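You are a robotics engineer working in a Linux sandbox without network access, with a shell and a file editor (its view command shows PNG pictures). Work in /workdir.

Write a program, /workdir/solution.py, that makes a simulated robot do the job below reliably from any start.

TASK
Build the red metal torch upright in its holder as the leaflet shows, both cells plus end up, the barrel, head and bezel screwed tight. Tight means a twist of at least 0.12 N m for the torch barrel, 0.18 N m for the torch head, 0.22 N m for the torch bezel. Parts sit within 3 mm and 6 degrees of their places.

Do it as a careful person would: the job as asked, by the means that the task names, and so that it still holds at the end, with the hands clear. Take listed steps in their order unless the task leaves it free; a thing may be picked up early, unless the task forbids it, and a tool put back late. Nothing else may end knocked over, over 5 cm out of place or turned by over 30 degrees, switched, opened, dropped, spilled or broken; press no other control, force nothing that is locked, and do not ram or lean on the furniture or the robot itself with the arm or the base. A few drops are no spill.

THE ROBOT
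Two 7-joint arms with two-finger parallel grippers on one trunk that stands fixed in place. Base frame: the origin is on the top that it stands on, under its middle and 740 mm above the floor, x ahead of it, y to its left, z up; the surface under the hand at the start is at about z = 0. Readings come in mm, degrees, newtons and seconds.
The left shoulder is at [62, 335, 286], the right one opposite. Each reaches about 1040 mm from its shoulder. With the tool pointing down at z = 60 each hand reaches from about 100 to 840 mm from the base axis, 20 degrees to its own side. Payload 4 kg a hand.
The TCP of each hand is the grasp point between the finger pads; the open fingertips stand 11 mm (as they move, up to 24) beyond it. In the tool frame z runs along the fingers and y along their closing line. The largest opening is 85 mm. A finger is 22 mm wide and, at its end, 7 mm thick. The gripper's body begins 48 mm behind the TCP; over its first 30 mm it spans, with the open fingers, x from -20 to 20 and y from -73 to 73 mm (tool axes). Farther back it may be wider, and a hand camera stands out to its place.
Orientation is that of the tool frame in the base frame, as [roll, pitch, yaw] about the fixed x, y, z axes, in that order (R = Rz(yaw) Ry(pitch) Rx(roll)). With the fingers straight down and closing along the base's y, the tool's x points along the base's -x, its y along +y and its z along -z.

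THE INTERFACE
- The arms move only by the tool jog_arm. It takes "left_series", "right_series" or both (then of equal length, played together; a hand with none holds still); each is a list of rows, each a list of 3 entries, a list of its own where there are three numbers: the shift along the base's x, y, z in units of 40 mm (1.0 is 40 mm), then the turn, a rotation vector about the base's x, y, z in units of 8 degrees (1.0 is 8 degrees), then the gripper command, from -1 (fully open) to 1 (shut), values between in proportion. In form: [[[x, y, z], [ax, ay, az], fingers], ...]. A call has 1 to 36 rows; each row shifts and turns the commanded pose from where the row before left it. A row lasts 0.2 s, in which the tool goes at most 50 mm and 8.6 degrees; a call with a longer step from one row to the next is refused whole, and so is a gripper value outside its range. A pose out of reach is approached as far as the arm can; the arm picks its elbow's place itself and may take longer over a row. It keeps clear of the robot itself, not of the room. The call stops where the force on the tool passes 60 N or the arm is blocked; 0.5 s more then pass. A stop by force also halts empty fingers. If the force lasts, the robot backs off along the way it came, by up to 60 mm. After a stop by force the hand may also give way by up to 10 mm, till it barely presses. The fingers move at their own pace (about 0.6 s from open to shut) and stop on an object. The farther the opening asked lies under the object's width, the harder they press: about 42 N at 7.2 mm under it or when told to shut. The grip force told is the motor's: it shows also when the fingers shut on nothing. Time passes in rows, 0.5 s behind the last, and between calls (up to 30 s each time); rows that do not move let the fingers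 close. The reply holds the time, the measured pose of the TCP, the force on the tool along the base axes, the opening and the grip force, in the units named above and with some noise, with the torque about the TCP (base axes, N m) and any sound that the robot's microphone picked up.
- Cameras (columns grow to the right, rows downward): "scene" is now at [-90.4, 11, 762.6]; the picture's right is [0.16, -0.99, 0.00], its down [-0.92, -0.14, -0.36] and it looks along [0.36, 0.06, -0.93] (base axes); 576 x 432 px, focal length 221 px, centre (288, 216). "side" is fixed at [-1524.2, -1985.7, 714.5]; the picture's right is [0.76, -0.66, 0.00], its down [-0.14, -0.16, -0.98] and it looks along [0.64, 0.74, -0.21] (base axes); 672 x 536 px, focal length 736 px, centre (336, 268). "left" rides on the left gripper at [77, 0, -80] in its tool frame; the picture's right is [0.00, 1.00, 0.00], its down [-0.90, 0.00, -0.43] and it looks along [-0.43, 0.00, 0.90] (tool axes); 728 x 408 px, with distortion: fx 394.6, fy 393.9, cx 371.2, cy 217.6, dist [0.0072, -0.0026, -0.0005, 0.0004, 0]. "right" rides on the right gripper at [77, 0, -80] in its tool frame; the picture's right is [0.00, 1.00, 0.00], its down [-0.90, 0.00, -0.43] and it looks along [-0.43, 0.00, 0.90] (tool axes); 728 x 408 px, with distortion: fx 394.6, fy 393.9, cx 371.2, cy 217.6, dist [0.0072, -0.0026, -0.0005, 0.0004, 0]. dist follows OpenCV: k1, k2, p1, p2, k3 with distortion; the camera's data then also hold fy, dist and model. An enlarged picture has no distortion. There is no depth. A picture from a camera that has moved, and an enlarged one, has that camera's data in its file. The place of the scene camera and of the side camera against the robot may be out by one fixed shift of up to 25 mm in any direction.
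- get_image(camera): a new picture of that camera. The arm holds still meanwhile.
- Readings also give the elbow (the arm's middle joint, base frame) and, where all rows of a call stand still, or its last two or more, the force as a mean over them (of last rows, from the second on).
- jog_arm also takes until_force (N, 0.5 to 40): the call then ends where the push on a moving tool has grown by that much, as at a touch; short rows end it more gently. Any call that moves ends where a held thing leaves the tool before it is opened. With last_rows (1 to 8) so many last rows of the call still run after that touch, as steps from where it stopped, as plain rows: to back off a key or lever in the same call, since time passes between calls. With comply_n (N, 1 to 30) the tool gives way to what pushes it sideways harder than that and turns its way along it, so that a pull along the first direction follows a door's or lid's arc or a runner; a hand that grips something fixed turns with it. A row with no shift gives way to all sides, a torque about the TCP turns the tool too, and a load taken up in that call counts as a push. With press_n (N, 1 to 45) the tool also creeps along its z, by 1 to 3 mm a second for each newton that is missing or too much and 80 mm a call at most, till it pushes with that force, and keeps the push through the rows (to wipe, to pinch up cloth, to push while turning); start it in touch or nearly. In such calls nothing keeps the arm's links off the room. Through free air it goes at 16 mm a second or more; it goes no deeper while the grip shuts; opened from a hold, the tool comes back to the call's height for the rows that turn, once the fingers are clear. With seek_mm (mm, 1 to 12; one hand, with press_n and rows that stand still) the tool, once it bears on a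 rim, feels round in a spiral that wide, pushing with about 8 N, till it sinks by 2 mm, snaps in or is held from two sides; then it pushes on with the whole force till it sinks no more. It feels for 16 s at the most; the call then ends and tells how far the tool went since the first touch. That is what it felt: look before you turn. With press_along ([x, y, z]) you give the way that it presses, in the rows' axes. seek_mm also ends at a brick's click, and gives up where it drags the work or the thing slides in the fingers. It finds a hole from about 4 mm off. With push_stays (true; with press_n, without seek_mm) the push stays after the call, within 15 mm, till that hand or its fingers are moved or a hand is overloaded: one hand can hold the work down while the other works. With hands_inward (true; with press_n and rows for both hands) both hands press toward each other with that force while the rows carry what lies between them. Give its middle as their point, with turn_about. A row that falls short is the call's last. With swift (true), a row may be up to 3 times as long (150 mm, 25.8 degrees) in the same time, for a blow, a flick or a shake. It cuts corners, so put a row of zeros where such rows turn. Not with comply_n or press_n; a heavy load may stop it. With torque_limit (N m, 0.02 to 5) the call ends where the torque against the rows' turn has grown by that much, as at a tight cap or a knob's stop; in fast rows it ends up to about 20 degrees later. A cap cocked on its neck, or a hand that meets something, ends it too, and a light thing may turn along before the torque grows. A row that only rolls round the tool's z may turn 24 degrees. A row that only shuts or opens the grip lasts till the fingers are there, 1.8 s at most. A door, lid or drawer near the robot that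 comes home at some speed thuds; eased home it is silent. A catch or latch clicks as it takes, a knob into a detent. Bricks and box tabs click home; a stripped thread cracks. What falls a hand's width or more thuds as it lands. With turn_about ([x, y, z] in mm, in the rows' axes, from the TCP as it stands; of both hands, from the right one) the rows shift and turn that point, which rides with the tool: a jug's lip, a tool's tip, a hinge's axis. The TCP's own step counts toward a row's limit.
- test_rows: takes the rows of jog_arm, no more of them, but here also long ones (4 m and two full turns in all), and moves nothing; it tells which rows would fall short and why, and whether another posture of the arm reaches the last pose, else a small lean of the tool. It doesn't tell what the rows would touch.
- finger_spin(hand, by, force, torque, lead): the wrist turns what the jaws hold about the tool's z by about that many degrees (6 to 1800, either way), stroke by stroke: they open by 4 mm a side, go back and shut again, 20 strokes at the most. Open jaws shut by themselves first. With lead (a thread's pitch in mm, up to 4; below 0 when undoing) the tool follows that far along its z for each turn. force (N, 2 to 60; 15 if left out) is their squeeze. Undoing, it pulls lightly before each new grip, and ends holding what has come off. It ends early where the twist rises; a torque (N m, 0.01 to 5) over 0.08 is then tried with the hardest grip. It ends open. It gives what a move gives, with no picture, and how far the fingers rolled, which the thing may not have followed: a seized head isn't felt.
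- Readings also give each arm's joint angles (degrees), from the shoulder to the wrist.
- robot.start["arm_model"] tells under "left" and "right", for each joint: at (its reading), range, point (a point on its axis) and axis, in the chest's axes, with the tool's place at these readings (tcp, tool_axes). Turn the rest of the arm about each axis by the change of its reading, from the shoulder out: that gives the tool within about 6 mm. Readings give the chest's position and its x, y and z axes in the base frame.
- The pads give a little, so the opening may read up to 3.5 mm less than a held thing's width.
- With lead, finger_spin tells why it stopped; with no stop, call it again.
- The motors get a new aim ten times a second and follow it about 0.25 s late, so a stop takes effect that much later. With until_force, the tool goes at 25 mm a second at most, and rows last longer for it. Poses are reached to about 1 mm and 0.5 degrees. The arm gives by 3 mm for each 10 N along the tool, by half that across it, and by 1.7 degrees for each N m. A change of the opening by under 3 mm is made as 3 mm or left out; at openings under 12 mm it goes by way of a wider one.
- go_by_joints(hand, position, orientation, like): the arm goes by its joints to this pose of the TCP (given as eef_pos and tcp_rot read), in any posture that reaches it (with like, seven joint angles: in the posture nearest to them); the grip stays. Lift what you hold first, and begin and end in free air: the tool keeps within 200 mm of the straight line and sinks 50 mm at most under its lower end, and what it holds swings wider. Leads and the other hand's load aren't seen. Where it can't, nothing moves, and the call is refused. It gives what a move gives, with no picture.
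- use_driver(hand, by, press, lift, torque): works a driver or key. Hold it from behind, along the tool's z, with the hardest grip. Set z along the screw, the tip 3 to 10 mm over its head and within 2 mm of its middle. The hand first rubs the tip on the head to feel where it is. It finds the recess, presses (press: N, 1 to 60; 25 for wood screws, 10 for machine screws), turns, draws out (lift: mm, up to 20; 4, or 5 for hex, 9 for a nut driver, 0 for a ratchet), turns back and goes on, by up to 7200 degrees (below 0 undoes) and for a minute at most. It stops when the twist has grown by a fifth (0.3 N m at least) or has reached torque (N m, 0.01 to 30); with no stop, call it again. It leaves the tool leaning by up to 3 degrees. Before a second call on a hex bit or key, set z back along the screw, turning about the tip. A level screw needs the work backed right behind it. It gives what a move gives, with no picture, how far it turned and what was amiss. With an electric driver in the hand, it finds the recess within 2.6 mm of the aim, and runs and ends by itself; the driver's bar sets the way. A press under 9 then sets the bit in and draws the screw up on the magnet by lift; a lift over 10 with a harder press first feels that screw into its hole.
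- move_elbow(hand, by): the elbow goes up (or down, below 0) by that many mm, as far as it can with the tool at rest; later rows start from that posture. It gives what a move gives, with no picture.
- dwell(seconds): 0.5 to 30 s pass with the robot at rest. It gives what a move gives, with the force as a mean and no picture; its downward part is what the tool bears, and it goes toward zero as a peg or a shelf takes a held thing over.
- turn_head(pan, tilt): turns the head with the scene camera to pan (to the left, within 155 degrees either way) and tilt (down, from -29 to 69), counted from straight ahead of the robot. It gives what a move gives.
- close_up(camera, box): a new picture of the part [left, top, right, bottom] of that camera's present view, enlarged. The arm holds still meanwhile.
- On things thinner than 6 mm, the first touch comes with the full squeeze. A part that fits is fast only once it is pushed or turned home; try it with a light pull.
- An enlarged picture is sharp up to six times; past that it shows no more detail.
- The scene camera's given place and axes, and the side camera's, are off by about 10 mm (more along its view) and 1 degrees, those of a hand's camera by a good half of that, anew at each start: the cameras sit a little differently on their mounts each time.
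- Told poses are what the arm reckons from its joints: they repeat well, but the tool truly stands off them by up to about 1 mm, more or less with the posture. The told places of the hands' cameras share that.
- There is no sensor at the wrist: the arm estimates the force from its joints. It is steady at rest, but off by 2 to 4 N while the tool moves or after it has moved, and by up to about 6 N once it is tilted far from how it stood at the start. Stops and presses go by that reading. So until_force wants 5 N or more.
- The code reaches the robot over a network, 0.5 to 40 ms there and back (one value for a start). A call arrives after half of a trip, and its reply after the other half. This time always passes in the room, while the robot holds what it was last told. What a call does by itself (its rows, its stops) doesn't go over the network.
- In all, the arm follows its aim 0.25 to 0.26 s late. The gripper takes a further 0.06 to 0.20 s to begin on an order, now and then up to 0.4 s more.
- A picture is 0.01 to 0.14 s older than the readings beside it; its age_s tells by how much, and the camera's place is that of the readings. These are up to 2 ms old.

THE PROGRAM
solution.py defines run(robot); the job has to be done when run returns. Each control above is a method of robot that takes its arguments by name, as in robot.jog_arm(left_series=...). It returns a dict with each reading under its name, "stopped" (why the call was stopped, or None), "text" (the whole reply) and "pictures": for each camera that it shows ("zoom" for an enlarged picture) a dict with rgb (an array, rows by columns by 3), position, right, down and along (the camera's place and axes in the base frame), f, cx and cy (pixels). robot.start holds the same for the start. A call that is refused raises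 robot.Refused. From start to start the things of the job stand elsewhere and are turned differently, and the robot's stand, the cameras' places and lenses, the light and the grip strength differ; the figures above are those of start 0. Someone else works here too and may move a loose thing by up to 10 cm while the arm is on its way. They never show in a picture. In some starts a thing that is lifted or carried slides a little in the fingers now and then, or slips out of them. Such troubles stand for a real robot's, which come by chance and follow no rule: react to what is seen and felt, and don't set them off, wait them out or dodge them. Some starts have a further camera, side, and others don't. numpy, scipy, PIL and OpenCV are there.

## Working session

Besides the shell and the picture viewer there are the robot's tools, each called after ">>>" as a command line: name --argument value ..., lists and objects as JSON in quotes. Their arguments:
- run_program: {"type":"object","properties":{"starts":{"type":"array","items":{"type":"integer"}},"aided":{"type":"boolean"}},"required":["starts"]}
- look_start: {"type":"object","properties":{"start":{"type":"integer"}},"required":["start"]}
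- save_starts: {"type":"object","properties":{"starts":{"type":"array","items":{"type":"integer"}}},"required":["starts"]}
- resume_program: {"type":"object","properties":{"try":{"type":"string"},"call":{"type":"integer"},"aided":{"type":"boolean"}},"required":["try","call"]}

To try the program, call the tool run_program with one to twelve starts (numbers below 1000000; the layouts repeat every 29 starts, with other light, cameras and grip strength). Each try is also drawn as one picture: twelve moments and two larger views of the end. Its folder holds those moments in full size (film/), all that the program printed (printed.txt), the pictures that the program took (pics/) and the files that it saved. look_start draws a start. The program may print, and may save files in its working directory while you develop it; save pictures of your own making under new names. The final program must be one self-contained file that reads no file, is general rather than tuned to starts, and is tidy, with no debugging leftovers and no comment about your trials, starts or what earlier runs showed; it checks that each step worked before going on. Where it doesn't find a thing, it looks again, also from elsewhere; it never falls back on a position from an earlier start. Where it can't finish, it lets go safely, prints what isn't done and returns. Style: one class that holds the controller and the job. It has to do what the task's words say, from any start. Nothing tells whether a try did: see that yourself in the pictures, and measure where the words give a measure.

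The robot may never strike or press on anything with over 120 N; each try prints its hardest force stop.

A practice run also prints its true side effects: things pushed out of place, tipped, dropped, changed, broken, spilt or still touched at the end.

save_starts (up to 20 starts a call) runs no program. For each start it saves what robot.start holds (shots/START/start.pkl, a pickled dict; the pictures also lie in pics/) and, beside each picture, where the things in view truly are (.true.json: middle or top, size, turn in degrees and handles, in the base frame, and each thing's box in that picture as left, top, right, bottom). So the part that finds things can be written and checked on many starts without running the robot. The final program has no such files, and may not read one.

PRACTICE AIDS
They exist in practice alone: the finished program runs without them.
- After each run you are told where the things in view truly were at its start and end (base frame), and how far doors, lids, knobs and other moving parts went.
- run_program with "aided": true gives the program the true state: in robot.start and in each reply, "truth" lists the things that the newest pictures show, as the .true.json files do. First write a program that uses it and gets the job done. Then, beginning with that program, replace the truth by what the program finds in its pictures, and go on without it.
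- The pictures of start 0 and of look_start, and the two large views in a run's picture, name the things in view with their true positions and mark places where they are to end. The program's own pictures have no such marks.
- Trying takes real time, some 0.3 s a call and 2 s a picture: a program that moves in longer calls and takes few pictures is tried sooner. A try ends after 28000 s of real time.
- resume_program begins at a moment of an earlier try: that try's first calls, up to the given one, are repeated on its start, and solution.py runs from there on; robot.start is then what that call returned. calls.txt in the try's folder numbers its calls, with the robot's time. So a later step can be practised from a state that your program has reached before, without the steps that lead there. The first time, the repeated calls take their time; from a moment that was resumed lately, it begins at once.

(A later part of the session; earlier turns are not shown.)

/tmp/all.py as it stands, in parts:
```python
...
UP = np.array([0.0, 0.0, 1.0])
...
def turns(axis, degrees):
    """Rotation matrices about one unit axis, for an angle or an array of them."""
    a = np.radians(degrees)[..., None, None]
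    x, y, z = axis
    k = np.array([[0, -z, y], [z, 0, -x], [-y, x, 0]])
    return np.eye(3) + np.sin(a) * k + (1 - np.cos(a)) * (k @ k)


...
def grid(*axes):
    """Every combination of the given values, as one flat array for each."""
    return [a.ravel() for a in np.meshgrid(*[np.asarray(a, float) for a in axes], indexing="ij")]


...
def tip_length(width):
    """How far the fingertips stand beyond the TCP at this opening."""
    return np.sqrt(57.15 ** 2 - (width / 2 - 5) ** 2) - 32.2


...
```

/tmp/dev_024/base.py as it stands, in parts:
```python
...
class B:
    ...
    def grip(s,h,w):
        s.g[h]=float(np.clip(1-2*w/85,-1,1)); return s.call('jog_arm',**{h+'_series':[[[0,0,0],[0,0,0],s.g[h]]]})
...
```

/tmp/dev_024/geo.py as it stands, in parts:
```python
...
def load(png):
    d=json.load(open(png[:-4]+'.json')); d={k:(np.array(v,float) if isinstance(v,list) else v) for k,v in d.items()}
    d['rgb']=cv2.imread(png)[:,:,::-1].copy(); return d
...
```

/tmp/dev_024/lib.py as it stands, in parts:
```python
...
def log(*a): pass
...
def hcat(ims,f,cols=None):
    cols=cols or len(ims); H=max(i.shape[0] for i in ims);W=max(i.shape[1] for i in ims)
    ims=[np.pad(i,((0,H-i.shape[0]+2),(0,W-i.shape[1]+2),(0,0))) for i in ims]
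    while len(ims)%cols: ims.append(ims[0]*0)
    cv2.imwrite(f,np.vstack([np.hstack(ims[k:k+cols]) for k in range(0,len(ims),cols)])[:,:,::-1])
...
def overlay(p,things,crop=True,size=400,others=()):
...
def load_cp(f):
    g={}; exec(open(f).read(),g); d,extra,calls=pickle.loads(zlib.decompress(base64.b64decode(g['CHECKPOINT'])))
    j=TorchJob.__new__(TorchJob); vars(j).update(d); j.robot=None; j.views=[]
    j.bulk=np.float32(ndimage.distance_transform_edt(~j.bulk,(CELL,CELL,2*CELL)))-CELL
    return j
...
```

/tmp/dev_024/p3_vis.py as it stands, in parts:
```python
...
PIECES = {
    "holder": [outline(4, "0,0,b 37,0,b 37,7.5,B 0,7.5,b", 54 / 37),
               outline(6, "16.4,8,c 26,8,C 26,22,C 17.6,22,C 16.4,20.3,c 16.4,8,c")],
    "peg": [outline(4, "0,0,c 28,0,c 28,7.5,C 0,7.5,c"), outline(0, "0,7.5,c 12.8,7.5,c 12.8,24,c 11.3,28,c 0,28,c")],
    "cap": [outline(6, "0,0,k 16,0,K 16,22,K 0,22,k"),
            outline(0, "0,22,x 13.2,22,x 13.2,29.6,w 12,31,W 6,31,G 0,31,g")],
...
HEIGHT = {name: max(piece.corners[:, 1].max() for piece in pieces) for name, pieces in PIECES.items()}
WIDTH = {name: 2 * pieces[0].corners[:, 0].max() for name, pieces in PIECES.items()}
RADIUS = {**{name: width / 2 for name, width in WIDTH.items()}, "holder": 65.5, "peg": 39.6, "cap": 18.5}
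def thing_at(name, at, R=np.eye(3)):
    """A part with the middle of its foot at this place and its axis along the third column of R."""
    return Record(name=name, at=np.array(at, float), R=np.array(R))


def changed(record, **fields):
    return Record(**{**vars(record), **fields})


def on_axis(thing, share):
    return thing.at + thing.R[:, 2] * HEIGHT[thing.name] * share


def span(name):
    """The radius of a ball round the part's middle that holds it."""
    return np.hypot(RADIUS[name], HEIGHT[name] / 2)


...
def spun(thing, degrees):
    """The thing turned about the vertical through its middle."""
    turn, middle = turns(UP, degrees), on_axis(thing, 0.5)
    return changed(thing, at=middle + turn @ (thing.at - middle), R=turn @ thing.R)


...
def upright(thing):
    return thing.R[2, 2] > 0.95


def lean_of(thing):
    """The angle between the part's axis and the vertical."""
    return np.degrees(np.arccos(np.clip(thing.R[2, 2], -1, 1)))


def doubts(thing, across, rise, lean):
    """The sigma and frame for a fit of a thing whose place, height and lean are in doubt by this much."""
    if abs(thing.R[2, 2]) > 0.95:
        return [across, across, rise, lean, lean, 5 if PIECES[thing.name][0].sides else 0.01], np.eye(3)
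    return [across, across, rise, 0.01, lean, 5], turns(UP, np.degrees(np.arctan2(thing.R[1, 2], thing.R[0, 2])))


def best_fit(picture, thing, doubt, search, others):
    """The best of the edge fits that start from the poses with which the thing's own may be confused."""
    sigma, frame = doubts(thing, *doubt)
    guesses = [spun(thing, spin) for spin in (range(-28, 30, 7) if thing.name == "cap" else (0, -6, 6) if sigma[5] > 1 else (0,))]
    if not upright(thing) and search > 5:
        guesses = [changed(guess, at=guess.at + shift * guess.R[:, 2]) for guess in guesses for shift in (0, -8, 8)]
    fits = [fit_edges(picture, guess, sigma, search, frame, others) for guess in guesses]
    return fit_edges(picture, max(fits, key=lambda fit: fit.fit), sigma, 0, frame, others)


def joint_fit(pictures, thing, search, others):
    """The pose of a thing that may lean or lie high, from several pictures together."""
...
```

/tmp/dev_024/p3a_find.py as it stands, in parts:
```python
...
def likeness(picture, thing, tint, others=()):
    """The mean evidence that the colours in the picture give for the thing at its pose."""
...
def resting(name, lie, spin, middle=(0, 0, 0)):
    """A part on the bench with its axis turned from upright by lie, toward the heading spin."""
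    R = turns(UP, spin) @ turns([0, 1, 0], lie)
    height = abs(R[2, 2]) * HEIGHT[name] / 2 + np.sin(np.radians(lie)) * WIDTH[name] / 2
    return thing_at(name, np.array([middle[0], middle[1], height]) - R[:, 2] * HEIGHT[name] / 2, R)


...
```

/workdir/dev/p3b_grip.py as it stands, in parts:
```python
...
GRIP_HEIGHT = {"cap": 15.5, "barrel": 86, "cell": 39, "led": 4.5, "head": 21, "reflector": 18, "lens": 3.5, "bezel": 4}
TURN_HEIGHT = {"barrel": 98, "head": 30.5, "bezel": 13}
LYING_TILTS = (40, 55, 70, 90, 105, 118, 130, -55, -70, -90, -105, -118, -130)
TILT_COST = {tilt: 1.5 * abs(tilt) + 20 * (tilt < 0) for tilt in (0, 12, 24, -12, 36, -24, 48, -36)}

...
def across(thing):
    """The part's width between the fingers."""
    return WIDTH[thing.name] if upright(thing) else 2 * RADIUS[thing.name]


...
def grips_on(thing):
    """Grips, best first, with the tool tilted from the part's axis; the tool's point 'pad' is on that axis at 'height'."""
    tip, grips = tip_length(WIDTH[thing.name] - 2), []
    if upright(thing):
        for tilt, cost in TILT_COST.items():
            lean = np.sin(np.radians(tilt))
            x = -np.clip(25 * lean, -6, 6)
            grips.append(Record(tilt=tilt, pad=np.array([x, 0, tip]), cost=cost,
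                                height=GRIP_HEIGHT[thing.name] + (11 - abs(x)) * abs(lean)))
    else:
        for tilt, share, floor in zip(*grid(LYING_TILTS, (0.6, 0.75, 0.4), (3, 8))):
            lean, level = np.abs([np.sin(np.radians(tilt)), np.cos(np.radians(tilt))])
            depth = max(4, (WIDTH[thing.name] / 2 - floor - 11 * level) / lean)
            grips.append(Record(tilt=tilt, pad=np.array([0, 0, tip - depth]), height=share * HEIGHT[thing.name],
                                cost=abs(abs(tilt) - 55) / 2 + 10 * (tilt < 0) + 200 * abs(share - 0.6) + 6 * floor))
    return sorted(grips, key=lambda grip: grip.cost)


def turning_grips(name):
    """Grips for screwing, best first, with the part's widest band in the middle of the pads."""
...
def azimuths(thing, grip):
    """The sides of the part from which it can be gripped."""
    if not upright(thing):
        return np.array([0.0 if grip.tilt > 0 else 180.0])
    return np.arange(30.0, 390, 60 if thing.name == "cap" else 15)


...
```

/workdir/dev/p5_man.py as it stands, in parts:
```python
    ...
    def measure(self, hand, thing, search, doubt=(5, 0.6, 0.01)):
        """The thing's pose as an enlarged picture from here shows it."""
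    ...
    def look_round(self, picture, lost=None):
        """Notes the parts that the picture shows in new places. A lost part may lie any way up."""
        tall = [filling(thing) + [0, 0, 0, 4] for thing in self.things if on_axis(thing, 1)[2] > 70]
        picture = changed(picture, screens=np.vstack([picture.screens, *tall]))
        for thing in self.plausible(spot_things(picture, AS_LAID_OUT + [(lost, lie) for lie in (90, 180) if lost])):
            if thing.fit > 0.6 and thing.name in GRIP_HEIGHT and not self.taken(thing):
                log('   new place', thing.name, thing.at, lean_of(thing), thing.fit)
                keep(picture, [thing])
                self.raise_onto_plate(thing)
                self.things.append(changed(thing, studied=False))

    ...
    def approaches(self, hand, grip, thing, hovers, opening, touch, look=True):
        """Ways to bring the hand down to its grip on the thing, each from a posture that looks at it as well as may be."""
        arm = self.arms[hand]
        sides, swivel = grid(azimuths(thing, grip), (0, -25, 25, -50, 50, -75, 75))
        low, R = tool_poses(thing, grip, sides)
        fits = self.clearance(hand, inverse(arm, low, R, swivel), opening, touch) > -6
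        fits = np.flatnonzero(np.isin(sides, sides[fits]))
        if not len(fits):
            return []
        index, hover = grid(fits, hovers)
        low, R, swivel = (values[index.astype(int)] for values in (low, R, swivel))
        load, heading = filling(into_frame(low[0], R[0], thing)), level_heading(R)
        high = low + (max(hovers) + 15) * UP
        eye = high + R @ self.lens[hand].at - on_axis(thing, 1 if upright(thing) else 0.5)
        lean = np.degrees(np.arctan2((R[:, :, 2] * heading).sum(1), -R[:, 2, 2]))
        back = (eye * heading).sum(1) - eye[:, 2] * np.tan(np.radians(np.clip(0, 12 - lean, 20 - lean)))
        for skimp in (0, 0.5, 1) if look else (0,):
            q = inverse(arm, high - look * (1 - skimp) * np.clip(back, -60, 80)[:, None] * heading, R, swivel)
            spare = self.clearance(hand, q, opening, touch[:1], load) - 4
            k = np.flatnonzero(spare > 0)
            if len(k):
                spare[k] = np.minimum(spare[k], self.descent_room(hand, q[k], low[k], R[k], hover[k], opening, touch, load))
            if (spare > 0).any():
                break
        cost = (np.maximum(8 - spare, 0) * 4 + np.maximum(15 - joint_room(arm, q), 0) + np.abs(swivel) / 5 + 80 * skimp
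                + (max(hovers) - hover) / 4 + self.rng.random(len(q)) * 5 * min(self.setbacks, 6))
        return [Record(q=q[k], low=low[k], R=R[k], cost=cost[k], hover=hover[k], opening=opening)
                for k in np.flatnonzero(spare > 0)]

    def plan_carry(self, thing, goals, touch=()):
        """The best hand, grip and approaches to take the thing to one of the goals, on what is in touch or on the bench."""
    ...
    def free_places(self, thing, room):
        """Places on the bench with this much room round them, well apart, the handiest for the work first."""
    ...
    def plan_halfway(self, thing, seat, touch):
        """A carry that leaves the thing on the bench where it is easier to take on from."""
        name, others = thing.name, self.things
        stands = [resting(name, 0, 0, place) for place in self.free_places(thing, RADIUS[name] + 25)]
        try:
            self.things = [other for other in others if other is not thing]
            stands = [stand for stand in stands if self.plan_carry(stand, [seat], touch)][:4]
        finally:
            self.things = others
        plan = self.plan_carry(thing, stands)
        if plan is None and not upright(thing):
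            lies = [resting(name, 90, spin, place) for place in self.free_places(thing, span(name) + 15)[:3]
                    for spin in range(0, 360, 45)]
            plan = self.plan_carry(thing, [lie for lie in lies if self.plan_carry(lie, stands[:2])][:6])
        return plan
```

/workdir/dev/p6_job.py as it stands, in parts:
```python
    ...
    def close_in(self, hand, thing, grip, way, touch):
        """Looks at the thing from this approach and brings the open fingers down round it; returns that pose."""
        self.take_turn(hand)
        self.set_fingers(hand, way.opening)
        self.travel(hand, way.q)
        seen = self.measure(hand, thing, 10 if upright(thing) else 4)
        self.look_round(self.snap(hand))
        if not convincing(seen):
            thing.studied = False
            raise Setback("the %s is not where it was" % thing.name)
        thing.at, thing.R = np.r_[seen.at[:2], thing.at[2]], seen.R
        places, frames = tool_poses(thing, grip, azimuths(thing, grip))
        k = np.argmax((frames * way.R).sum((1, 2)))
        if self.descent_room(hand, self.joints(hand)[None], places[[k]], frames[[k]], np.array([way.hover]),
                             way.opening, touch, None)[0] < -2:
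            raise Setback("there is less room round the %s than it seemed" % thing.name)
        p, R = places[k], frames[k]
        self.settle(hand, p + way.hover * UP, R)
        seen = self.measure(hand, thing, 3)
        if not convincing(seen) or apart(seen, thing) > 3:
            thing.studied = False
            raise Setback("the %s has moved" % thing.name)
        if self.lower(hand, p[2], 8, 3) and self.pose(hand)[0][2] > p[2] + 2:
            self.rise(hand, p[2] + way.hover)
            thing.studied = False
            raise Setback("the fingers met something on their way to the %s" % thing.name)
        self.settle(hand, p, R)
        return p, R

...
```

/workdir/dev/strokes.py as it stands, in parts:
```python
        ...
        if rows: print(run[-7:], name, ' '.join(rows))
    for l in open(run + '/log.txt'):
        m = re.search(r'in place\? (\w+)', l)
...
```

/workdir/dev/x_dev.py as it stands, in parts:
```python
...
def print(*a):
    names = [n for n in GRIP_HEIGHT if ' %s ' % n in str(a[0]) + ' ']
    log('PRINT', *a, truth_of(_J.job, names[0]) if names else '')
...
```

```bash
cd /workdir; cp -r dev /tmp/dev_029; python3 - <<'E'
def sub(f,a,b,n=1):
    s=open(f).read(); assert s.count(a)==n,(f,a,s.count(a)); open(f,'w').write(s.replace(a,b))
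v='dev/p3_vis.py'
sub(v,'''def lean_of(thing):''','''def on_end(thing):
    """Whether the part stands upright or upside down."""
    return abs(thing.R[2, 2]) > 0.95


def lowest(thing):
    """The height of the part's lowest point."""
    r, z = np.vstack([piece.corners for piece in PIECES[thing.name]]).T
    return thing.at[2] + (z * thing.R[2, 2] - r * np.hypot(*thing.R[:2, 2])).min()


def lean_of(thing):''')
sub(v,"    if abs(thing.R[2, 2]) > 0.95:\n        return [across","    if on_end(thing):\n        return [across")
sub(v,"if not upright(thing) and search > 5:","if not on_end(thing) and search > 5:")
f='dev/p3a_find.py'
sub(f,'''    R = turns(UP, spin) @ turns([0, 1, 0], lie)
    height = abs(R[2, 2]) * HEIGHT[name] / 2 + np.sin(np.radians(lie)) * WIDTH[name] / 2
    return thing_at(name, np.array([middle[0], middle[1], height]) - R[:, 2] * HEIGHT[name] / 2, R)
''','''    thing = thing_at(name, np.zeros(3), turns(UP, spin) @ turns([0, 1, 0], lie))
    return changed(thing, at=np.r_[(middle - on_axis(thing, 0.5))[:2], -lowest(thing)])


def lies(name):
    """How far from upright the part's axis may come to rest."""
    return 0, {"reflector": 60, "head": 81}.get(name, 90), 180
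''')
f='dev/p3b_grip.py'
sub(f,"LYING_TILTS = (40, 55, 70, 90, 105, 118, 130, -55, -70, -90, -105, -118, -130)\n","SLANTS = (-50, -35, -20, 0, 15, 28, 40)\n")
sub(f,"return WIDTH[thing.name] if upright(thing) else 2 * RADIUS[thing.name]","return WIDTH[thing.name] if on_end(thing) else 2 * RADIUS[thing.name]")
s=open(f).read(); a=s.index("    tip, grips = tip_length(WIDTH[thing.name] - 2), []"); b=s.index("    return sorted(grips, key=lambda grip: grip.cost)")
s=s[:a]+'''    tip, grips = tip_length(WIDTH[thing.name] - 2), []
    if on_end(thing):
        for tilt, cost in TILT_COST.items():
            sine = np.sin(np.radians(tilt))
            x = -np.clip(25 * sine, -6, 6)
            rise = (11 - abs(x)) * abs(sine)
            height = GRIP_HEIGHT[thing.name] + rise if upright(thing) else min(HEIGHT[thing.name] - 0.5, 40) - rise
            grips.append(Record(tilt=tilt if upright(thing) else tilt % 360 - 180, pad=np.array([x, 0, tip]),
                                height=height, cost=cost))
    else:
        for side, slant, share, floor in zip(*grid((1, -1), SLANTS, (0.6, 0.75, 0.4), (3, 8))):
            sine, cosine = np.abs([np.sin(np.radians(slant)), np.cos(np.radians(slant))])
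            depth = max(4, (on_axis(thing, share)[2] - lowest(thing) - floor - 11 * sine) / cosine)
            grips.append(Record(tilt=side * (lean_of(thing) + slant), pad=np.array([0, 0, tip - depth]),
                                height=share * HEIGHT[thing.name],
                                cost=abs(slant + 35) / 2 + 10 * (side < 0) + 200 * abs(share - 0.6) + 6 * floor))
'''+s[b:]
open(f,'w').write(s)
sub(f,"    if not upright(thing):\n        return np.array([0.0","    if not on_end(thing):\n        return np.array([0.0")
f='dev/p5_man.py'
sub(f,"[(lost, lie) for lie in (90, 180) if lost]","[(lost, lie) for lie in lies(lost)[1:] if lost]")
sub(f,"on_axis(thing, 1 if upright(thing) else 0.5)","on_axis(thing, 0.5 + 0.5 * round(thing.R[2, 2]) * on_end(thing))")
sub(f,'''            lies = [resting(name, 90, spin, place) for place in self.free_places(thing, span(name) + 15)[:3]
                    for spin in range(0, 360, 45)]
            plan = self.plan_carry(thing, [lie for lie in lies if self.plan_carry(lie, stands[:2])][:6])''',
'''            # A flat part that is let go on its edge, leaning toward upright, tips over by itself.
            goals = [resting(name, 90 if HEIGHT[name] > 15 else 80, spin, place)
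                     for place in self.free_places(thing, span(name) + 15)[:3] for spin in range(0, 360, 45)]
            plan = self.plan_carry(thing, [goal for goal in goals if self.plan_carry(goal, stands[:2])][:6])''')
sub('dev/p6_job.py',"self.measure(hand, thing, 10 if upright(thing) else 4)","self.measure(hand, thing, 10 if on_end(thing) else 4)")
E
cat > /tmp/t5.py <<'E'
exec(open('/workdir/dev/lib.py').read())
import re
# all study calls: merit of the thing as studied and reversed
def reversed_(t):
    return changed(t,at=on_axis(t,1),R=t.R@turns([0,1,0],180)) if on_end(t) else spun(t,180)
from multiprocessing import Pool
items=[]
for d in sorted(glob.glob('/workdir/runs/02[89]*')):
    calls=[int(l[1:].split()[0]) for l in open(d+'/log.txt') if '   study ' in l]
    if 'start79' in d: calls=calls[:5]
    items+=[(d,c) for c in calls]
def f(it):
    d,c=it
    fs=sorted(glob.glob(d+'/k*.pkl'),key=lambda f:int(f.split('/k')[-1][:-4]))
    K=[k for k in (pickle.load(open(x,'rb')) for x in fs) if k[2]==c][:3]
    if len(K)<3: return None
    pics=[k[0] for k in K]; t=K[0][1][0]; others=K[0][3]
    j=load_cp(glob.glob(d+'/cp_*.txt')[0]); tint=j.tint[pics[0].hand]
    out=[]
    t0=time.time()
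    for g in (t,reversed_(t)):
        g=changed(g,at=g.at-UP*(lowest(g) if lowest(g)<7 else 0))
        s=joint_fit(pics,g,12,others); lk=np.mean([likeness(p,s,tint,others) for p in pics])
        out.append('lean %3.0f fit %.2f like %5.2f low %5.1f'%(lean_of(s),s.fit,lk,lowest(s)))
    return '%s %4d %-9s '%(d[-11:],c,t.name)+' | '.join(out)+' %.0fs'%(time.time()-t0)
print(len(items))
with Pool(os.cpu_count()) as P:
    for r in P.imap(f,items):
        if r: print(r)
E
nproc; OMP_NUM_THREADS=1 timeout 570 python3 /tmp/t5.py 2>&1 | grep -v Warn | head -120
```

```text
2
113
028_start32  317 cell      lean   0 fit 0.78 like  1.53 low  -0.2 | lean 179 fit 0.72 like  1.28 low  -2.9 2s
028_start32  358 cell      lean   1 fit 0.24 like -0.62 low  87.1 | lean 178 fit 0.52 like -1.12 low  89.0 2s
028_start32  369 cell      lean  90 fit 0.63 like  0.74 low   0.5 | lean  90 fit 0.70 like -0.39 low  -1.8 5s
028_start32  414 cell      lean  90 fit 0.68 like  0.77 low  -0.8 | lean  90 fit 0.62 like -0.45 low  -2.0 5s
028_start32  450 cell      lean  90 fit 0.68 like  0.43 low  -1.3 | lean  90 fit 0.78 like -0.46 low  -1.5 5s
028_start32  495 cell      lean  89 fit 0.62 like  0.47 low  -2.3 | lean  90 fit 0.67 like -0.48 low  -2.0 5s
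028_start34  108 barrel    lean  90 fit 0.72 like  1.83 low  -0.8 | lean  90 fit 0.69 like  1.77 low   0.4 5s
028_start36  123 barrel    lean  90 fit 0.47 like  0.35 low  -1.6 | lean  89 fit 0.39 like  0.19 low  -2.0 5s
028_start36  135 barrel    lean  91 fit 0.82 like  1.93 low  -1.6 | lean  89 fit 0.78 like  1.85 low  -1.5 5s
028_start36  142 cell      lean   0 fit 0.80 like  1.48 low  -0.2 | lean 180 fit 0.62 like  1.19 low  -2.6 2s
028_start36  215 barrel    lean  90 fit 0.70 like  1.71 low  -1.2 | lean  90 fit 0.75 like  1.60 low  -1.3 5s
028_start41  113 barrel    lean  90 fit 0.78 like  1.81 low  -1.3 | lean  90 fit 0.73 like  1.76 low  -1.1 5s
028_start57  114 barrel    lean  89 fit 0.78 like  1.76 low  -1.4 | lean  90 fit 0.69 like  1.73 low  -0.9 6s
028_start58  105 barrel    lean  92 fit 0.70 like  1.85 low  -1.1 | lean  91 fit 0.55 like  1.74 low   0.3 5s
028_start59  113 barrel    lean  90 fit 0.77 like  1.84 low  -0.6 | lean  90 fit 0.67 like  1.68 low  -0.7 6s
028_start62  111 barrel    lean  90 fit 0.65 like  1.88 low  -1.7 | lean  91 fit 0.57 like  1.73 low  -1.1 6s
028_start62  632 reflector lean   0 fit 0.94 like  1.54 low   0.3 | lean 178 fit 0.17 like  0.55 low   1.7 1s
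028_start63  112 barrel    lean  90 fit 0.74 like  1.85 low  -1.2 | lean  90 fit 0.62 like  1.68 low  -0.5 6s
028_start63  161 barrel    lean   2 fit 0.50 like  0.34 low  -1.1 | lean 179 fit 0.49 like  0.09 low  -3.1 2s
028_start63  399 cell      lean   1 fit 0.05 like -2.45 low   0.3 | lean 179 fit 0.05 like -2.21 low  -0.8 1s
028_start63  417 cell      lean   0 fit 0.80 like  1.51 low  -0.3 | lean 179 fit 0.55 like  1.24 low  -2.6 2s
028_start63  491 led       lean   0 fit 0.93 like  1.20 low   1.5 | lean 168 fit 0.59 like  0.78 low   2.1 2s
028_start64  119 barrel    lean  90 fit 0.76 like  1.86 low  -1.7 | lean  90 fit 0.65 like  1.69 low  -0.9 6s
028_start64  189 barrel    lean   0 fit 0.62 like  0.43 low  -0.3 | lean 180 fit 0.62 like  0.22 low  -3.0 2s
028_start64  395 cell      lean   1 fit 0.02 like -2.26 low   1.3 | lean 179 fit 0.01 like -2.21 low  -1.0 1s
028_start64  447 cell      lean   0 fit 0.39 like -1.11 low  86.4 | lean 178 fit 0.48 like -1.08 low  85.4 2s
028_start64  482 cell      lean   0 fit 0.74 like  1.33 low  -0.5 | lean 180 fit 0.74 like  1.10 low  -3.0 2s
028_start65  118 barrel    lean  90 fit 0.74 like  1.87 low  -1.6 | lean  87 fit 0.42 like  1.54 low  -3.3 5s
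028_start65  125 cell      lean   0 fit 0.79 like  1.46 low  -0.4 | lean 178 fit 0.53 like  1.19 low  -2.8 2s
028_start65  167 bezel     lean   0 fit 0.87 like  1.29 low  -0.2 | lean 178 fit 0.53 like  0.72 low  -3.1 2s
028_start65  201 led       lean   0 fit 0.99 like  1.41 low   0.7 | lean 174 fit 0.51 like  0.82 low  -0.3 1s
028_start65  245 barrel    lean  90 fit 0.70 like  1.85 low  -2.2 | lean  91 fit 0.65 like  1.73 low  -1.9 6s
028_start65  253 barrel    lean  90 fit 0.73 like  1.91 low  -1.3 | lean  88 fit 0.63 like  1.67 low  -3.0 5s
028_start65  262 barrel    lean  90 fit 0.73 like  1.91 low  -1.7 | lean  89 fit 0.59 like  1.68 low  -2.7 5s
028_start65  271 barrel    lean  90 fit 0.72 like  1.89 low  -1.3 | lean  89 fit 0.57 like  1.63 low  -1.9 5s
028_start65  279 barrel    lean  90 fit 0.72 like  1.91 low  -1.8 | lean  90 fit 0.55 like  1.69 low  -1.5 6s
028_start65  288 barrel    lean  90 fit 0.77 like  1.85 low  -1.5 | lean  92 fit 0.62 like  1.73 low  -1.0 5s
028_start65  296 barrel    lean  90 fit 0.71 like  1.89 low  -1.4 | lean  90 fit 0.57 like  1.68 low  -1.5 5s
028_start65  304 barrel    lean  90 fit 0.69 like  1.89 low  -1.5 | lean  91 fit 0.58 like  1.69 low  -2.0 5s
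028_start65  312 barrel    lean  90 fit 0.75 like  1.88 low  -2.0 | lean  89 fit 0.61 like  1.65 low  -1.9 5s
028_start65  320 barrel    lean  90 fit 0.68 like  1.91 low  -2.2 | lean  90 fit 0.54 like  1.69 low  -2.7 5s
028_start65  329 barrel    lean  90 fit 0.73 like  1.91 low  -1.7 | lean  88 fit 0.45 like  1.64 low  -2.6 5s
028_start65  337 barrel    lean  90 fit 0.74 like  1.84 low  -1.5 | lean  90 fit 0.61 like  1.73 low  -1.5 5s
028_start66   96 cap       lean   0 fit 0.86 like  1.36 low  -1.6 | lean 179 fit 0.47 like  0.08 low  -6.9 4s
028_start66  125 cap       lean   0 fit 0.83 like  1.43 low  -1.4 | lean 179 fit 0.45 like -0.09 low  -6.3 4s
028_start66  166 barrel    lean  90 fit 0.78 like  1.83 low  -1.5 | lean  90 fit 0.70 like  1.69 low  -1.5 5s
028_start66  221 barrel    lean  90 fit 0.78 like  1.82 low  -1.5 | lean  90 fit 0.74 like  1.71 low  -1.4 5s
028_start66  328 barrel    lean   4 fit 0.27 like -0.74 low  -1.2 | lean 178 fit 0.30 like -0.66 low  -3.3 2s
028_start66  341 barrel    lean  89 fit 0.49 like  1.62 low  -2.4 | lean  87 fit 0.64 like  1.61 low  -2.1 5s
028_start66  393 barrel    lean   1 fit 0.31 like -0.62 low   9.8 | lean 179 fit 0.31 like -0.51 low   9.4 1s
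028_start66  409 barrel    lean 177 fit 0.29 like  0.07 low   2.4 | lean   2 fit 0.24 like -0.15 low   5.9 2s
028_start66  441 barrel    lean 180 fit 0.50 like -0.31 low  16.6 | lean   3 fit 0.45 like -0.12 low  20.2 2s
028_start66  453 barrel    lean  92 fit 0.69 like  1.82 low  -0.4 | lean  89 fit 0.60 like  1.78 low  -1.2 5s
028_start66  499 barrel    lean  90 fit 0.73 like  1.77 low  -0.7 | lean  90 fit 0.68 like  1.73 low  -0.4 5s
028_start66  559 barrel    lean   0 fit 0.67 like  0.37 low  19.3 | lean 179 fit 0.57 like  0.50 low  13.6 2s
028_start66  589 barrel    lean 179 fit 0.30 like -0.84 low   8.2 | lean   1 fit 0.30 like -0.62 low  14.5 1s
028_start66  602 barrel    lean  90 fit 0.80 like  1.78 low  -0.5 | lean  90 fit 0.66 like  1.75 low  -1.4 5s
028_start66  649 barrel    lean   1 fit 0.41 like  0.09 low   2.3 | lean 177 fit 0.31 like  0.01 low   2.8 2s
028_start66  668 barrel    lean 178 fit 0.33 like -1.12 low   6.5 | lean   1 fit 0.25 like -1.22 low   5.9 2s
028_start66  687 barrel    lean  90 fit 0.60 like  1.67 low  -0.5 | lean  90 fit 0.83 like  1.82 low  -1.4 5s
029_start61  151 cap       lean   1 fit 0.81 like   nan low  -2.8 | lean 180 fit 0.60 like   nan low  -8.9 4s
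029_start65  123 barrel    lean  91 fit 0.74 like  1.85 low  -2.2 | lean  90 fit 0.62 like  1.62 low  -2.0 5s
029_start65  130 cell      lean   1 fit 0.81 like  1.70 low  -0.4 | lean 179 fit 0.60 like  1.39 low  -2.9 2s
029_start65  171 bezel     lean   0 fit 0.86 like  1.21 low  -0.4 | lean 180 fit 0.50 like  0.77 low  -2.1 2s
029_start65  203 led       lean   0 fit 0.98 like  1.25 low   0.6 | lean 169 fit 0.42 like  0.75 low   1.1 1s
029_start65  244 barrel    lean  90 fit 0.79 like  1.80 low  -1.8 | lean  89 fit 0.59 like  1.56 low  -2.5 5s
029_start65  253 barrel    lean  91 fit 0.60 like  1.85 low  -2.4 | lean  90 fit 0.60 like  1.71 low  -1.3 5s
029_start65  290 barrel    lean  90 fit 0.75 like  1.85 low  -1.2 | lean  90 fit 0.67 like  1.69 low  -1.1 5s
029_start65  618 head      lean   1 fit 0.03 like -2.59 low   0.4 | lean 180 fit 0.02 like -2.58 low   0.7 1s
029_start65  635 head      lean   0 fit 0.84 like  1.11 low  -0.3 | lean 178 fit 0.36 like  0.71 low  -2.2 2s
029_start66  112 barrel    lean  90 fit 0.75 like  1.85 low  -1.1 | lean  90 fit 0.71 like  1.75 low  -1.2 5s
029_start66  188 barrel    lean   0 fit 0.73 like  1.34 low  33.7 | lean 179 fit 0.62 like  1.20 low  31.8 2s
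029_start66  391 cell      lean  91 fit 0.57 like  0.69 low  -1.2 | lean  90 fit 0.67 like -0.46 low  -1.5 5s
029_start66  427 cell      lean  90 fit 0.62 like  0.66 low  -0.3 | lean  90 fit 0.70 like -0.47 low  -2.1 4s
029_start70  118 barrel    lean  90 fit 0.75 like  1.84 low  -1.8 | lean  90 fit 0.64 like  1.68 low  -0.9 5s
029_start70  202 barrel    lean   0 fit 0.77 like  1.11 low  33.5 | lean 180 fit 0.74 like  1.17 low  25.2 2s
029_start72  113 barrel    lean  90 fit 0.70 like  1.85 low  -1.8 | lean  91 fit 0.69 like  1.74 low  -0.6 5s
029_start72  148 barrel    lean  90 fit 0.80 like  1.80 low  -2.0 | lean  88 fit 0.47 like  1.42 low  -3.6 5s
029_start72  194 barrel    lean   0 fit 0.64 like  0.36 low  -0.8 | lean 179 fit 0.56 like  0.16 low  -3.4 2s
029_start72  797 reflector lean   0 fit 0.96 like  1.44 low   0.6 | lean 179 fit 0.06 like  0.13 low   1.4 1s
029_start72  836 reflector lean   0 fit 0.97 like  1.56 low   0.4 | lean 179 fit 0.10 like  0.62 low   1.8 1s
029_start73  114 barrel    lean  95 fit 0.70 like  1.87 low  -2.2 | lean  96 fit 0.39 like  1.49 low  -1.4 5s
029_start75  106 barrel    lean  90 fit 0.73 like  1.88 low  -2.0 | lean  90 fit 0.59 like  1.70 low  -1.7 5s
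029_start79  111 cap       lean   0 fit 0.88 like  1.34 low  -1.4 | lean 178 fit 0.30 like -0.67 low  -0.5 5s
029_start79  158 barrel    lean  96 fit 0.58 like  1.86 low  -2.3 | lean  91 fit 0.40 like  1.65 low   1.9 5s
029_start79  195 barrel    lean  90 fit 0.86 like  1.84 low  -2.0 | lean  90 fit 0.63 like  1.67 low  -1.7 5s
029_start79  439 cell      lean   0 fit 0.00 like -2.54 low   0.6 | lean 179 fit 0.01 like -2.35 low   0.6 1s
029_start79  479 cell      lean   0 fit 0.46 like -1.15 low  88.7 | lean 179 fit 0.37 like -1.20 low  86.6 1s
029_start81  116 barrel    lean  90 fit 0.76 like  1.80 low  -2.3 | lean  91 fit 0.66 like  1.74 low  -2.0 5s
029_start81  158 barrel    lean  90 fit 0.74 like  1.76 low  -1.5 | lean  90 fit 0.64 like  1.54 low  -1.4 5s
029_start84  114 barrel    lean  90 fit 0.85 like  1.79 low  -1.2 | lean  90 fit 0.86 like  1.82 low  -0.6 5s
029_start84  336 barrel    lean   0 fit 0.80 like  1.19 low  29.0 | lean 180 fit 0.81 like  1.17 low  22.5 2s
029_start85  114 barrel    lean  90 fit 0.77 like  1.83 low  -1.4 | lean  90 fit 0.73 like  1.73 low  -0.8 5s
029_start85  156 barrel    lean  90 fit 0.74 like  1.80 low  -1.5 | lean  90 fit 0.70 like  1.70 low  -1.1 5s
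029_start85  436 cell      lean   5 fit 0.08 like -0.39 low   7.4 | lean 176 fit 0.08 like -0.28 low   7.6 1s
029_start85  447 cell      lean  91 fit 0.63 like  0.74 low   0.2 | lean  90 fit 0.67 like -0.36 low  -1.5 4s
029_start85  550 led       lean   1 fit 0.98 like  1.31 low   1.3 | lean 174 fit 0.56 like  0.64 low   3.4 1s
029_start95  113 barrel    lean  90 fit 0.82 like  1.89 low  -1.4 | lean  90 fit 0.74 like  1.78 low  -1.0 5s
029_start95  339 barrel    lean   0 fit 0.74 like  1.12 low  29.3 | lean 180 fit 0.70 like  1.13 low  22.2 2s
029_start95  460 cell      lean   6 fit 0.65 like  0.82 low  84.1 | lean 174 fit 0.54 like  0.73 low  86.1 2s
029_start95  503 cell      lean   2 fit 0.54 like  0.26 low  84.4 | lean 177 fit 0.40 like  0.37 low  84.5 1s
029_start95  556 cell      lean   2 fit 0.55 like  0.61 low  86.4 | lean 179 fit 0.43 like  0.50 low  87.0 2s
029_start95  619 cell      lean   3 fit 0.48 like  0.41 low  82.7 | lean 175 fit 0.43 like  0.29 low  84.6 2s
029_start95  670 cell      lean   0 fit 0.47 like  0.76 low  82.2 | lean 175 fit 0.47 like  0.85 low  77.3 1s
029_start95  699 cell      lean   0 fit 0.64 like  0.69 low  90.5 | lean 179 fit 0.45 like  0.78 low  90.5 1s
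029_start95  727 led       lean   2 fit 0.12 like -2.16 low   2.9 | lean 180 fit 0.06 like -2.53 low  -0.3 1s
029_start95  744 led       lean   1 fit 0.99 like  1.39 low   1.2 | lean 177 fit 0.61 like -0.20 low  10.5 1s
029_start95  776 led       lean   1 fit 0.44 like  0.10 low  -1.1 | lean 177 fit 0.37 like  0.48 low   1.7 1s
029_start95  793 led       lean   0 fit 0.65 like  0.86 low   0.0 | lean 178 fit 0.30 like  0.30 low   5.2 1s
029_start95  848 cell      lean   1 fit 0.60 like  0.44 low  83.7 | lean 179 fit 0.50 like  0.30 low  81.9 2s
029_start95 1121 lens      lean   1 fit 0.39 like  1.04 low  -3.9 | lean 179 fit 0.39 like  1.16 low   0.9 1s
029_start95 1136 lens      lean   0 fit 0.97 like  2.11 low  -0.1 | lean 180 fit 0.94 like  2.04 low   4.9 1s
029_start95 1186 reflector lean   2 fit 0.71 like  1.85 low 156.3 | lean 178 fit 0.00 like  1.79 low 155.8 1s
```

```bash
cd /workdir; awk '/plan cell/{p=1} p' runs/029_start95/log.txt | grep -v "checkpoint\|stroke\|torque grew\|in hand" | cut -c1-200 | sed -n 8,125p
```

```text
[372 650]    measure cell [ 0.24 -2.67 -3.06] lean 0.9 fit 0.77 like -1.16
[373 650] in place? cell [ 0.24 -2.67 -3.06] [([29.0, 619.0], 0.0, 24.0, 0), ([175.0, 380.0], 39.0, 98.0, 0)]
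[373 650] plan cell left 24 41.03 58.53 seat
[377 657]    measure cell [ 2.03 -2.56 -0.04] lean 0.0 fit 1.00 like 2.10
[382 660]    measure cell [ 0.26  0.19 -0.06] lean 0.0 fit 0.75 like 1.95
[387 668] gripped cell p [ 32.5 621.7  66.3] F [-0.4  0.8 -1. ] T [-0.22  0.18  0.17] w 25.5 g 37.3
[392 672] PRINT go_by_joints was refused: it found no way there; nothing moved 
[396 676]    measure barrel [-1.76  0.84  0.3 ] lean 0.0 fit 0.90 like 1.51
[406 692] lowered cell [173.87 381.08 105.82] p [177.7 379.2 171.7] F [0.1 0.1 2.5] T [-0.24  0.23  0.3 ] w 25.5 g 37.1
[410 696]    measure cell [ 1.06  0.65 -0.22] lean 0.3 fit 1.00 like 2.00
[411 696] in place? cell [ 1.06  0.65 -0.22] [([176.0, 381.0], 89.0, -39.0, 0), ([175.0, 380.0], 39.0, 99.0, 0)]
[411 696] plan led right 36 7.44 71.32 seat
[418 714]    measure led [-1.63 -5.5  -1.53] lean 0.0 fit 0.98 like 1.80
[423 718]    measure led [ 0.2   0.6  -1.71] lean 0.0 fit 1.00 like 1.52
[428 726] gripped led p [ 61.3 219.9  31. ] F [-1.   2.5  1.2] T [-0.54 -0.13 -0.03] w 29.1 g 36.3
[436 733]    measure barrel [-0.01 -5.07 -0.12] lean 0.0 fit 0.59 like -0.25
[438 733]    measure barrel [ 0.13 -5.08  0.06] lean 0.0 fit 0.61 like -0.31
[440 733]    measure barrel [ 0.07 -4.9   0.09] lean 0.0 fit 0.62 like -0.22
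[441 733] PRINT the barrel is not seen in its place [([175.0, 380.0], 30.0, 74.0, 0)]
[449 752] set down led [215.89 183.86   0.34] p [220.7 175.5  30.9] F [0.  0.2 2.7] T [-0.42 -0.07  0.12] w 28.9 g 36.6
[460 777]    study cell [178.29 377.91  85.45] [ 2.61 -2.56 -3.55] lean 4.3 fit 0.65 like 0.83 [([176.0, 381.0], 89.0, -39.0, 0), ([175.0, 380.0], 39.0, 99.0, 0)]
[460 777] plan led right 36 7.44 74.42 seat
[464 787]    measure led [-2.13 -0.8  -1.43] lean 0.0 fit 1.00 like 1.57
[469 790]    measure led [ 0.01  0.48 -1.8 ] lean 0.0 fit 1.00 like 1.32
[472 797] gripped led p [218.7 174.9  30.5] F [-1.4  0.3  1.3] T [-0.32 -0.09 -0.1 ] w 29.1 g 37.3
[478 802]    measure barrel [-0.07 -5.    0.19] lean 0.0 fit 0.65 like -0.28
[480 802]    measure barrel [ 0.01 -4.92  0.34] lean 0.0 fit 0.62 like -0.25
[482 802]    measure barrel [-0.04 -4.98  0.34] lean 0.0 fit 0.63 like -0.28
[483 802] PRINT the barrel is not seen in its place [([175.0, 380.0], 30.0, 74.0, 0)]
[491 820] set down led [215.67 184.06  -0.42] p [220.4 175.9  30.2] F [-1.3 -1.   0.7] T [-0.18 -0.01 -0.03] w 29.1 g 37.2
[503 845]    study cell [177.9  379.04  85.05] [ 2.22 -1.43 -3.95] lean 2.6 fit 0.51 like 0.27 [([176.0, 381.0], 89.0, -39.0, 0), ([175.0, 380.0], 39.0, 99.0, 0)]
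[549 949]    new place reflector [ 412.75 -108.73    0.  ] 0.00 0.65
[556 972]    study cell [177.76 376.87  85.94] [ 2.09 -3.6  -3.06] lean 0.6 fit 0.57 like 0.54 [([176.0, 381.0], 89.0, -39.0, 0), ([175.0, 380.0], 39.0, 99.0, 0)]
[556 972] plan cell left 24 41.03 66.62 seat
[563 990]    measure cell [-2.51  5.12  0.45] lean 0.0 fit 0.97 like 1.94
[565 990] PRINT there is less room round the cell than it seemed [([176.0, 381.0], 89.0, -39.0, 0), ([175.0, 380.0], 39.0, 99.0, 0)]
[565 990] plan led right 36 7.44 84.81 seat
[573 1013]    measure led [-2.54 -0.87 -1.43] lean 0.0 fit 1.00 like 1.57
[578 1017]    measure led [ 0.3   0.48 -1.74] lean 0.0 fit 1.00 like 1.33
[583 1025] gripped led p [218.  175.7  30.1] F [-0.6 -1.   1.8] T [ 0.03 -0.07 -0.02] w 29.1 g 37.5
[589 1030]    measure barrel [-0.04 -5.05  0.02] lean 0.0 fit 0.59 like -0.27
[592 1031]    measure barrel [-0.13 -5.15  0.12] lean 0.0 fit 0.59 like -0.30
[595 1032]    measure barrel [-0.12 -5.13 -0.04] lean 0.0 fit 0.64 like -0.30
[596 1032] PRINT the barrel is not seen in its place [([175.0, 380.0], 30.0, 74.0, 0)]
[599 1037] PRINT go_by_joints was refused: it found no way there; nothing moved 
[608 1055] set down led [215.78 184.19  -0.49] p [220.5 175.9  30.1] F [-2.6  0.2  1.7] T [-0.2 -0.1 -0.1] w 29.1 g 36.6
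[619 1079]    study cell [176.99 375.94  83.7 ] [ 1.31 -4.53 -5.3 ] lean 2.4 fit 0.51 like 0.38 [([176.0, 381.0], 89.0, -39.0, 0), ([175.0, 380.0], 39.0, 99.0, 0)]
[670 1199]    study cell [176.35 377.28  82.95] [ 0.67 -3.19 -6.05] lean 0.7 fit 0.52 like 0.76 [([176.0, 381.0], 89.0, -39.0, 0), ([175.0, 380.0], 39.0, 99.0, 0)]
[670 1199] plan cell left 24 41.03 62.46 seat
[677 1216]    measure cell [-1.57  5.23  0.05] lean 0.0 fit 0.51 like 2.08
[682 1220]    measure cell [ 1.85 -1.44  0.15] lean 0.0 fit 0.70 like 1.89
[687 1228] gripped cell p [177.9 379.3 148.5] F [-1.6 -0.2  0.8] T [-0.13 -0.05  0.05] w 32.5 g 37.2
[690 1230] PRINT the cell does not sit in the fingers as it should [([176.0, 381.0], 89.0, -38.0, 0), ([175.0, 380.0], 39.0, 99.0, 0)]
[699 1249]    study cell [175.57 381.55  90.56] [ 0.8  -0.96  7.61] lean 0.0 fit 0.64 like 0.68 [([176.0, 381.0], 89.0, -38.0, 0), ([175.0, 380.0], 39.0, 99.0, 0)]
[699 1249] plan led right 36 7.44 74.54 seat
[708 1272]    measure led [-1.79 -1.55 -1.48] lean 0.0 fit 0.99 like 1.58
[712 1274]    measure led [ 0.25  0.44 -1.76] lean 0.0 fit 1.00 like 1.25
[717 1282] !! jog_arm ['stopped in row 1 (right hand): the held thing left the tool; the commanded pose is now the measured one']
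[717 1282] gripped led p [219.8 174.1  30.3] F [-2.9  0.4  0.4] T [-0.2  -0.36 -0.32] w 0.0 g 28.2
[720 1285] PRINT the led does not sit in the fingers as it should [([215.0, 209.0], 0.0, 123.0, 0)]
[727 1303]    study led [212.82 181.08  -0.48] [-1.39 -1.37 -0.48] lean 0.1 fit 0.10 like -2.64 [([215.0, 209.0], 0.0, 123.0, 0)]
[734 1320]    new place led [217.36 211.49   0.  ] 0.00 1.59
[744 1341]    study led [215.8  209.04   1.49] [-1.56 -2.45  1.49] lean 1.2 fit 0.99 like 1.39 [([215.0, 209.0], 0.0, 123.0, 0)]
[744 1341] plan led right 36 7.44 90.29 seat
[754 1365]    measure led [-4.15 -2.7  -1.31] lean 0.0 fit 0.82 like 1.15
[759 1368]    measure led [ 1.02  0.49 -1.52] lean 0.0 fit 0.92 like 0.70
[764 1376] gripped led p [206.4 199.6  32.8] F [ 0.6 -1.9  1.2] T [0.16 0.22 0.31] w 0.0 g 29.7
[767 1379] PRINT the led does not sit in the fingers as it should [([227.0, 221.0], 0.0, -175.0, 0)]
[776 1401]    study led [225.59 212.16   3.86] [13.94  5.82  2.37] lean 0.4 fit 0.15 like -0.56 [([227.0, 221.0], 0.0, -175.0, 0)]
[784 1418]    new place led [229.41 221.88   0.  ] 0.00 1.51
[793 1438]    study led [227.03 221.33   0.03] [-2.38 -0.55  0.03] lean 0.4 fit 0.66 like 0.87 [([227.0, 221.0], 0.0, -175.0, 0)]
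[793 1438] plan led right 36 7.44 106.96 seat
[803 1461]    measure led [-3.93 -2.77 -1.37] lean 0.0 fit 0.97 like 1.12
[808 1465]    measure led [ 0.61  0.39 -1.62] lean 0.0 fit 0.99 like 0.79
[813 1473] gripped led p [216.9 212.2  30.6] F [-0.3 -1.7 -0.9] T [ 0.12 -0.11  0.11] w 28.9 g 36.9
[821 1484]    measure barrel [ 0.71 -4.79 -0.34] lean 0.0 fit 0.70 like -0.21
[824 1485]    measure barrel [ 0.74 -4.8  -0.22] lean 0.0 fit 0.71 like -0.22
[827 1486]    measure barrel [ 0.71 -4.85 -0.28] lean 0.0 fit 0.71 like -0.21
[828 1486] PRINT the barrel is not seen in its place [([175.0, 380.0], 30.0, 74.0, 0)]
[837 1505] set down led [215.64 183.68  -0.24] p [220.4 175.6  30.4] F [-1.3 -0.4 -0.3] T [-0.12 -0.11 -0.1 ] w 28.9 g 36.5
[848 1528]    study cell [175.93 376.7   84.04] [ 0.26 -3.77 -4.96] lean 1.2 fit 0.61 like 0.44 [([176.0, 381.0], 89.0, -38.0, 0), ([175.0, 380.0], 39.0, 99.0, 0)]
[848 1528] plan led left 24 6.53 79.85 seat
[857 1553]    measure led [-0.74  3.05  0.22] lean 0.0 fit 1.00 like 1.60
[862 1556]    measure led [ 0.18 -0.16  0.77] lean 0.0 fit 1.00 like 1.39
[867 1564] gripped led p [215.1 182.3  30.6] F [-1.5  1.1  2.2] T [-0.38 -0.19  0.02] w 28.3 g 36.6
[875 1571]    measure barrel [-0.29 -1.3   0.32] lean 0.0 fit 0.84 like 1.49
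[884 1581] lowered led [174.46 379.3  139.93] p [174.5 383.7 171.1] F [-1.6  3.3  7.8] T [-0.17 -0.1   0.32] w 28.3 g 37.0
[886 1584] pressed [174.56 379.4  139.43] p [174.6 383.8 170.6] F [-1.5  3.3  3.8] T [-0.22 -0.08  0.33] w 28.3 g 36.5
[890 1587]    measure led [-0.1   0.99  0.61] lean 1.3 fit 1.00 like 1.38
[891 1587] in place? led [-0.1   0.99  0.61] [([175.0, 381.0], 140.0, 79.0, 0)]
[891 1587] plan head left 24 23.03 58.94 seat
[895 1594]    measure head [ 0.65 -0.56  0.01] lean 0.0 fit 0.98 like 1.63
[898 1596]    measure head [-0.24 -0.23  1.25] lean 0.0 fit 0.94 like 1.35
[903 1604] gripped head p [256.9 247.1  45.9] F [-1.5  3.   1.6] T [-0.31 -0.25  0.36] w 46.3 g 37.0
[909 1608]    measure led [-0.4  -0.41  0.27] lean 0.0 fit 1.00 like 1.45
[918 1620] lowered head [174.94 380.66 139.43] p [175.9 384.  185.2] F [-1.6  5.   2.7] T [-0.47 -0.06  0.47] w 46.3 g 36.6
[922 1623]    measure head [0.07 0.89 0.12] lean 2.5 fit 1.00 like 0.67
[923 1623] in place? head [0.07 0.89 0.12] [([175.0, 380.0], 140.0, -101.0, 0)]
[927 1629]    measure head [-0.69 -0.22  0.24] lean 0.0 fit 0.97 like 0.47
[932 1633]    measure head [-0.12 -0.27  0.66] lean 0.0 fit 1.00 like 0.43
[1060 1798]    measure head [-0.12 -0.32 -0.03] lean 0.2 fit 0.93 like 0.31
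[1060 1798] home? [-0.81 -0.54 -0.03] 0.17
[1060 1798] plan reflector left 24 20.03 72.61 seat
[1064 1806]    measure reflector [0.63 1.97 0.47] lean 0.0 fit 1.00 like 1.29
[1069 1809]    measure reflector [-0.36 -0.1   0.73] lean 0.0 fit 0.99 like 1.90
[1074 1816] gripped reflector p [ 66.9 121.8  43.7] F [-1.7  0.4  3.4] T [-0.08 -0.09 -0.06] w 43.7 g 17.6
[1082 1824]    measure head [-0.46 -1.19 -0.03] lean 0.0 fit 0.98 like 0.51
[1091 1836] lowered reflector [175.82 379.73 157.84] p [177.  383.4 201.1] F [-2.5  2.3  5.1] T [-0.17 -0.41  0.25] w 43.7 g 18.4
[1095 1839]    measure reflector [-0.34  0.25  0.18] lean 0.1 fit 0.99 like 1.60
[1096 1839] in place? reflector [-0.34  0.25  0.18] [([175.0, 380.0], 157.0, 99.0, 0)]
[1096 1839] plan lens right 36 6.44 68.61 seat
[1104 1861]    measure lens [ 1.6  -3.61 -0.66] lean 0.0 fit 0.64 like 1.84
[1109 1864]    measure lens [-1.35  0.59 -0.33] lean 0.0 fit 0.43 like 2.02
[1110 1864] PRINT the lens has moved [([153.0, 255.0], 0.0, -1.0, 0)]
[1121 1884]    study lens [146.31 253.36  -3.59] [-8.85  0.55 -3.59] lean 1.0 fit 0.39 like 1.04 [([153.0, 255.0], 0.0, -1.0, 0)]
[1128 1897]    new place lens [154.84 257.1    0.  ] 0.00 2.03
[1136 1922]    study lens [153.71 255.21  -0.02] [-1.13 -1.89 -0.02] lean 0.1 fit 0.97 like 2.11 [([153.0, 255.0], 0.0, -1.0, 0)]
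[1136 1922] plan lens right 36 6.44 72.25 seat
```

```bash
cd /workdir; cat > /tmp/t6.py <<'E'
exec(open('/workdir/dev/lib.py').read())
def trio(run,c):
    d=glob.glob('/workdir/runs/%s*'%run)[0]
    fs=sorted(glob.glob(d+'/k*.pkl'),key=lambda f:int(f.split('/k')[-1][:-4]))
    return [k for k in (pickle.load(open(x,'rb')) for x in fs) if k[2]==c][:3]
ims=[]
for run,c in (('029_start84',114),('029_start95',460),('029_start95',556)):
    for p,T,_,o in trio(run,c): ims.append(overlay(p,T,size=330,others=o))
hcat(ims,'/tmp/a.png',3)
E
python3 /tmp/t6.py
```

```text
(no output)
```

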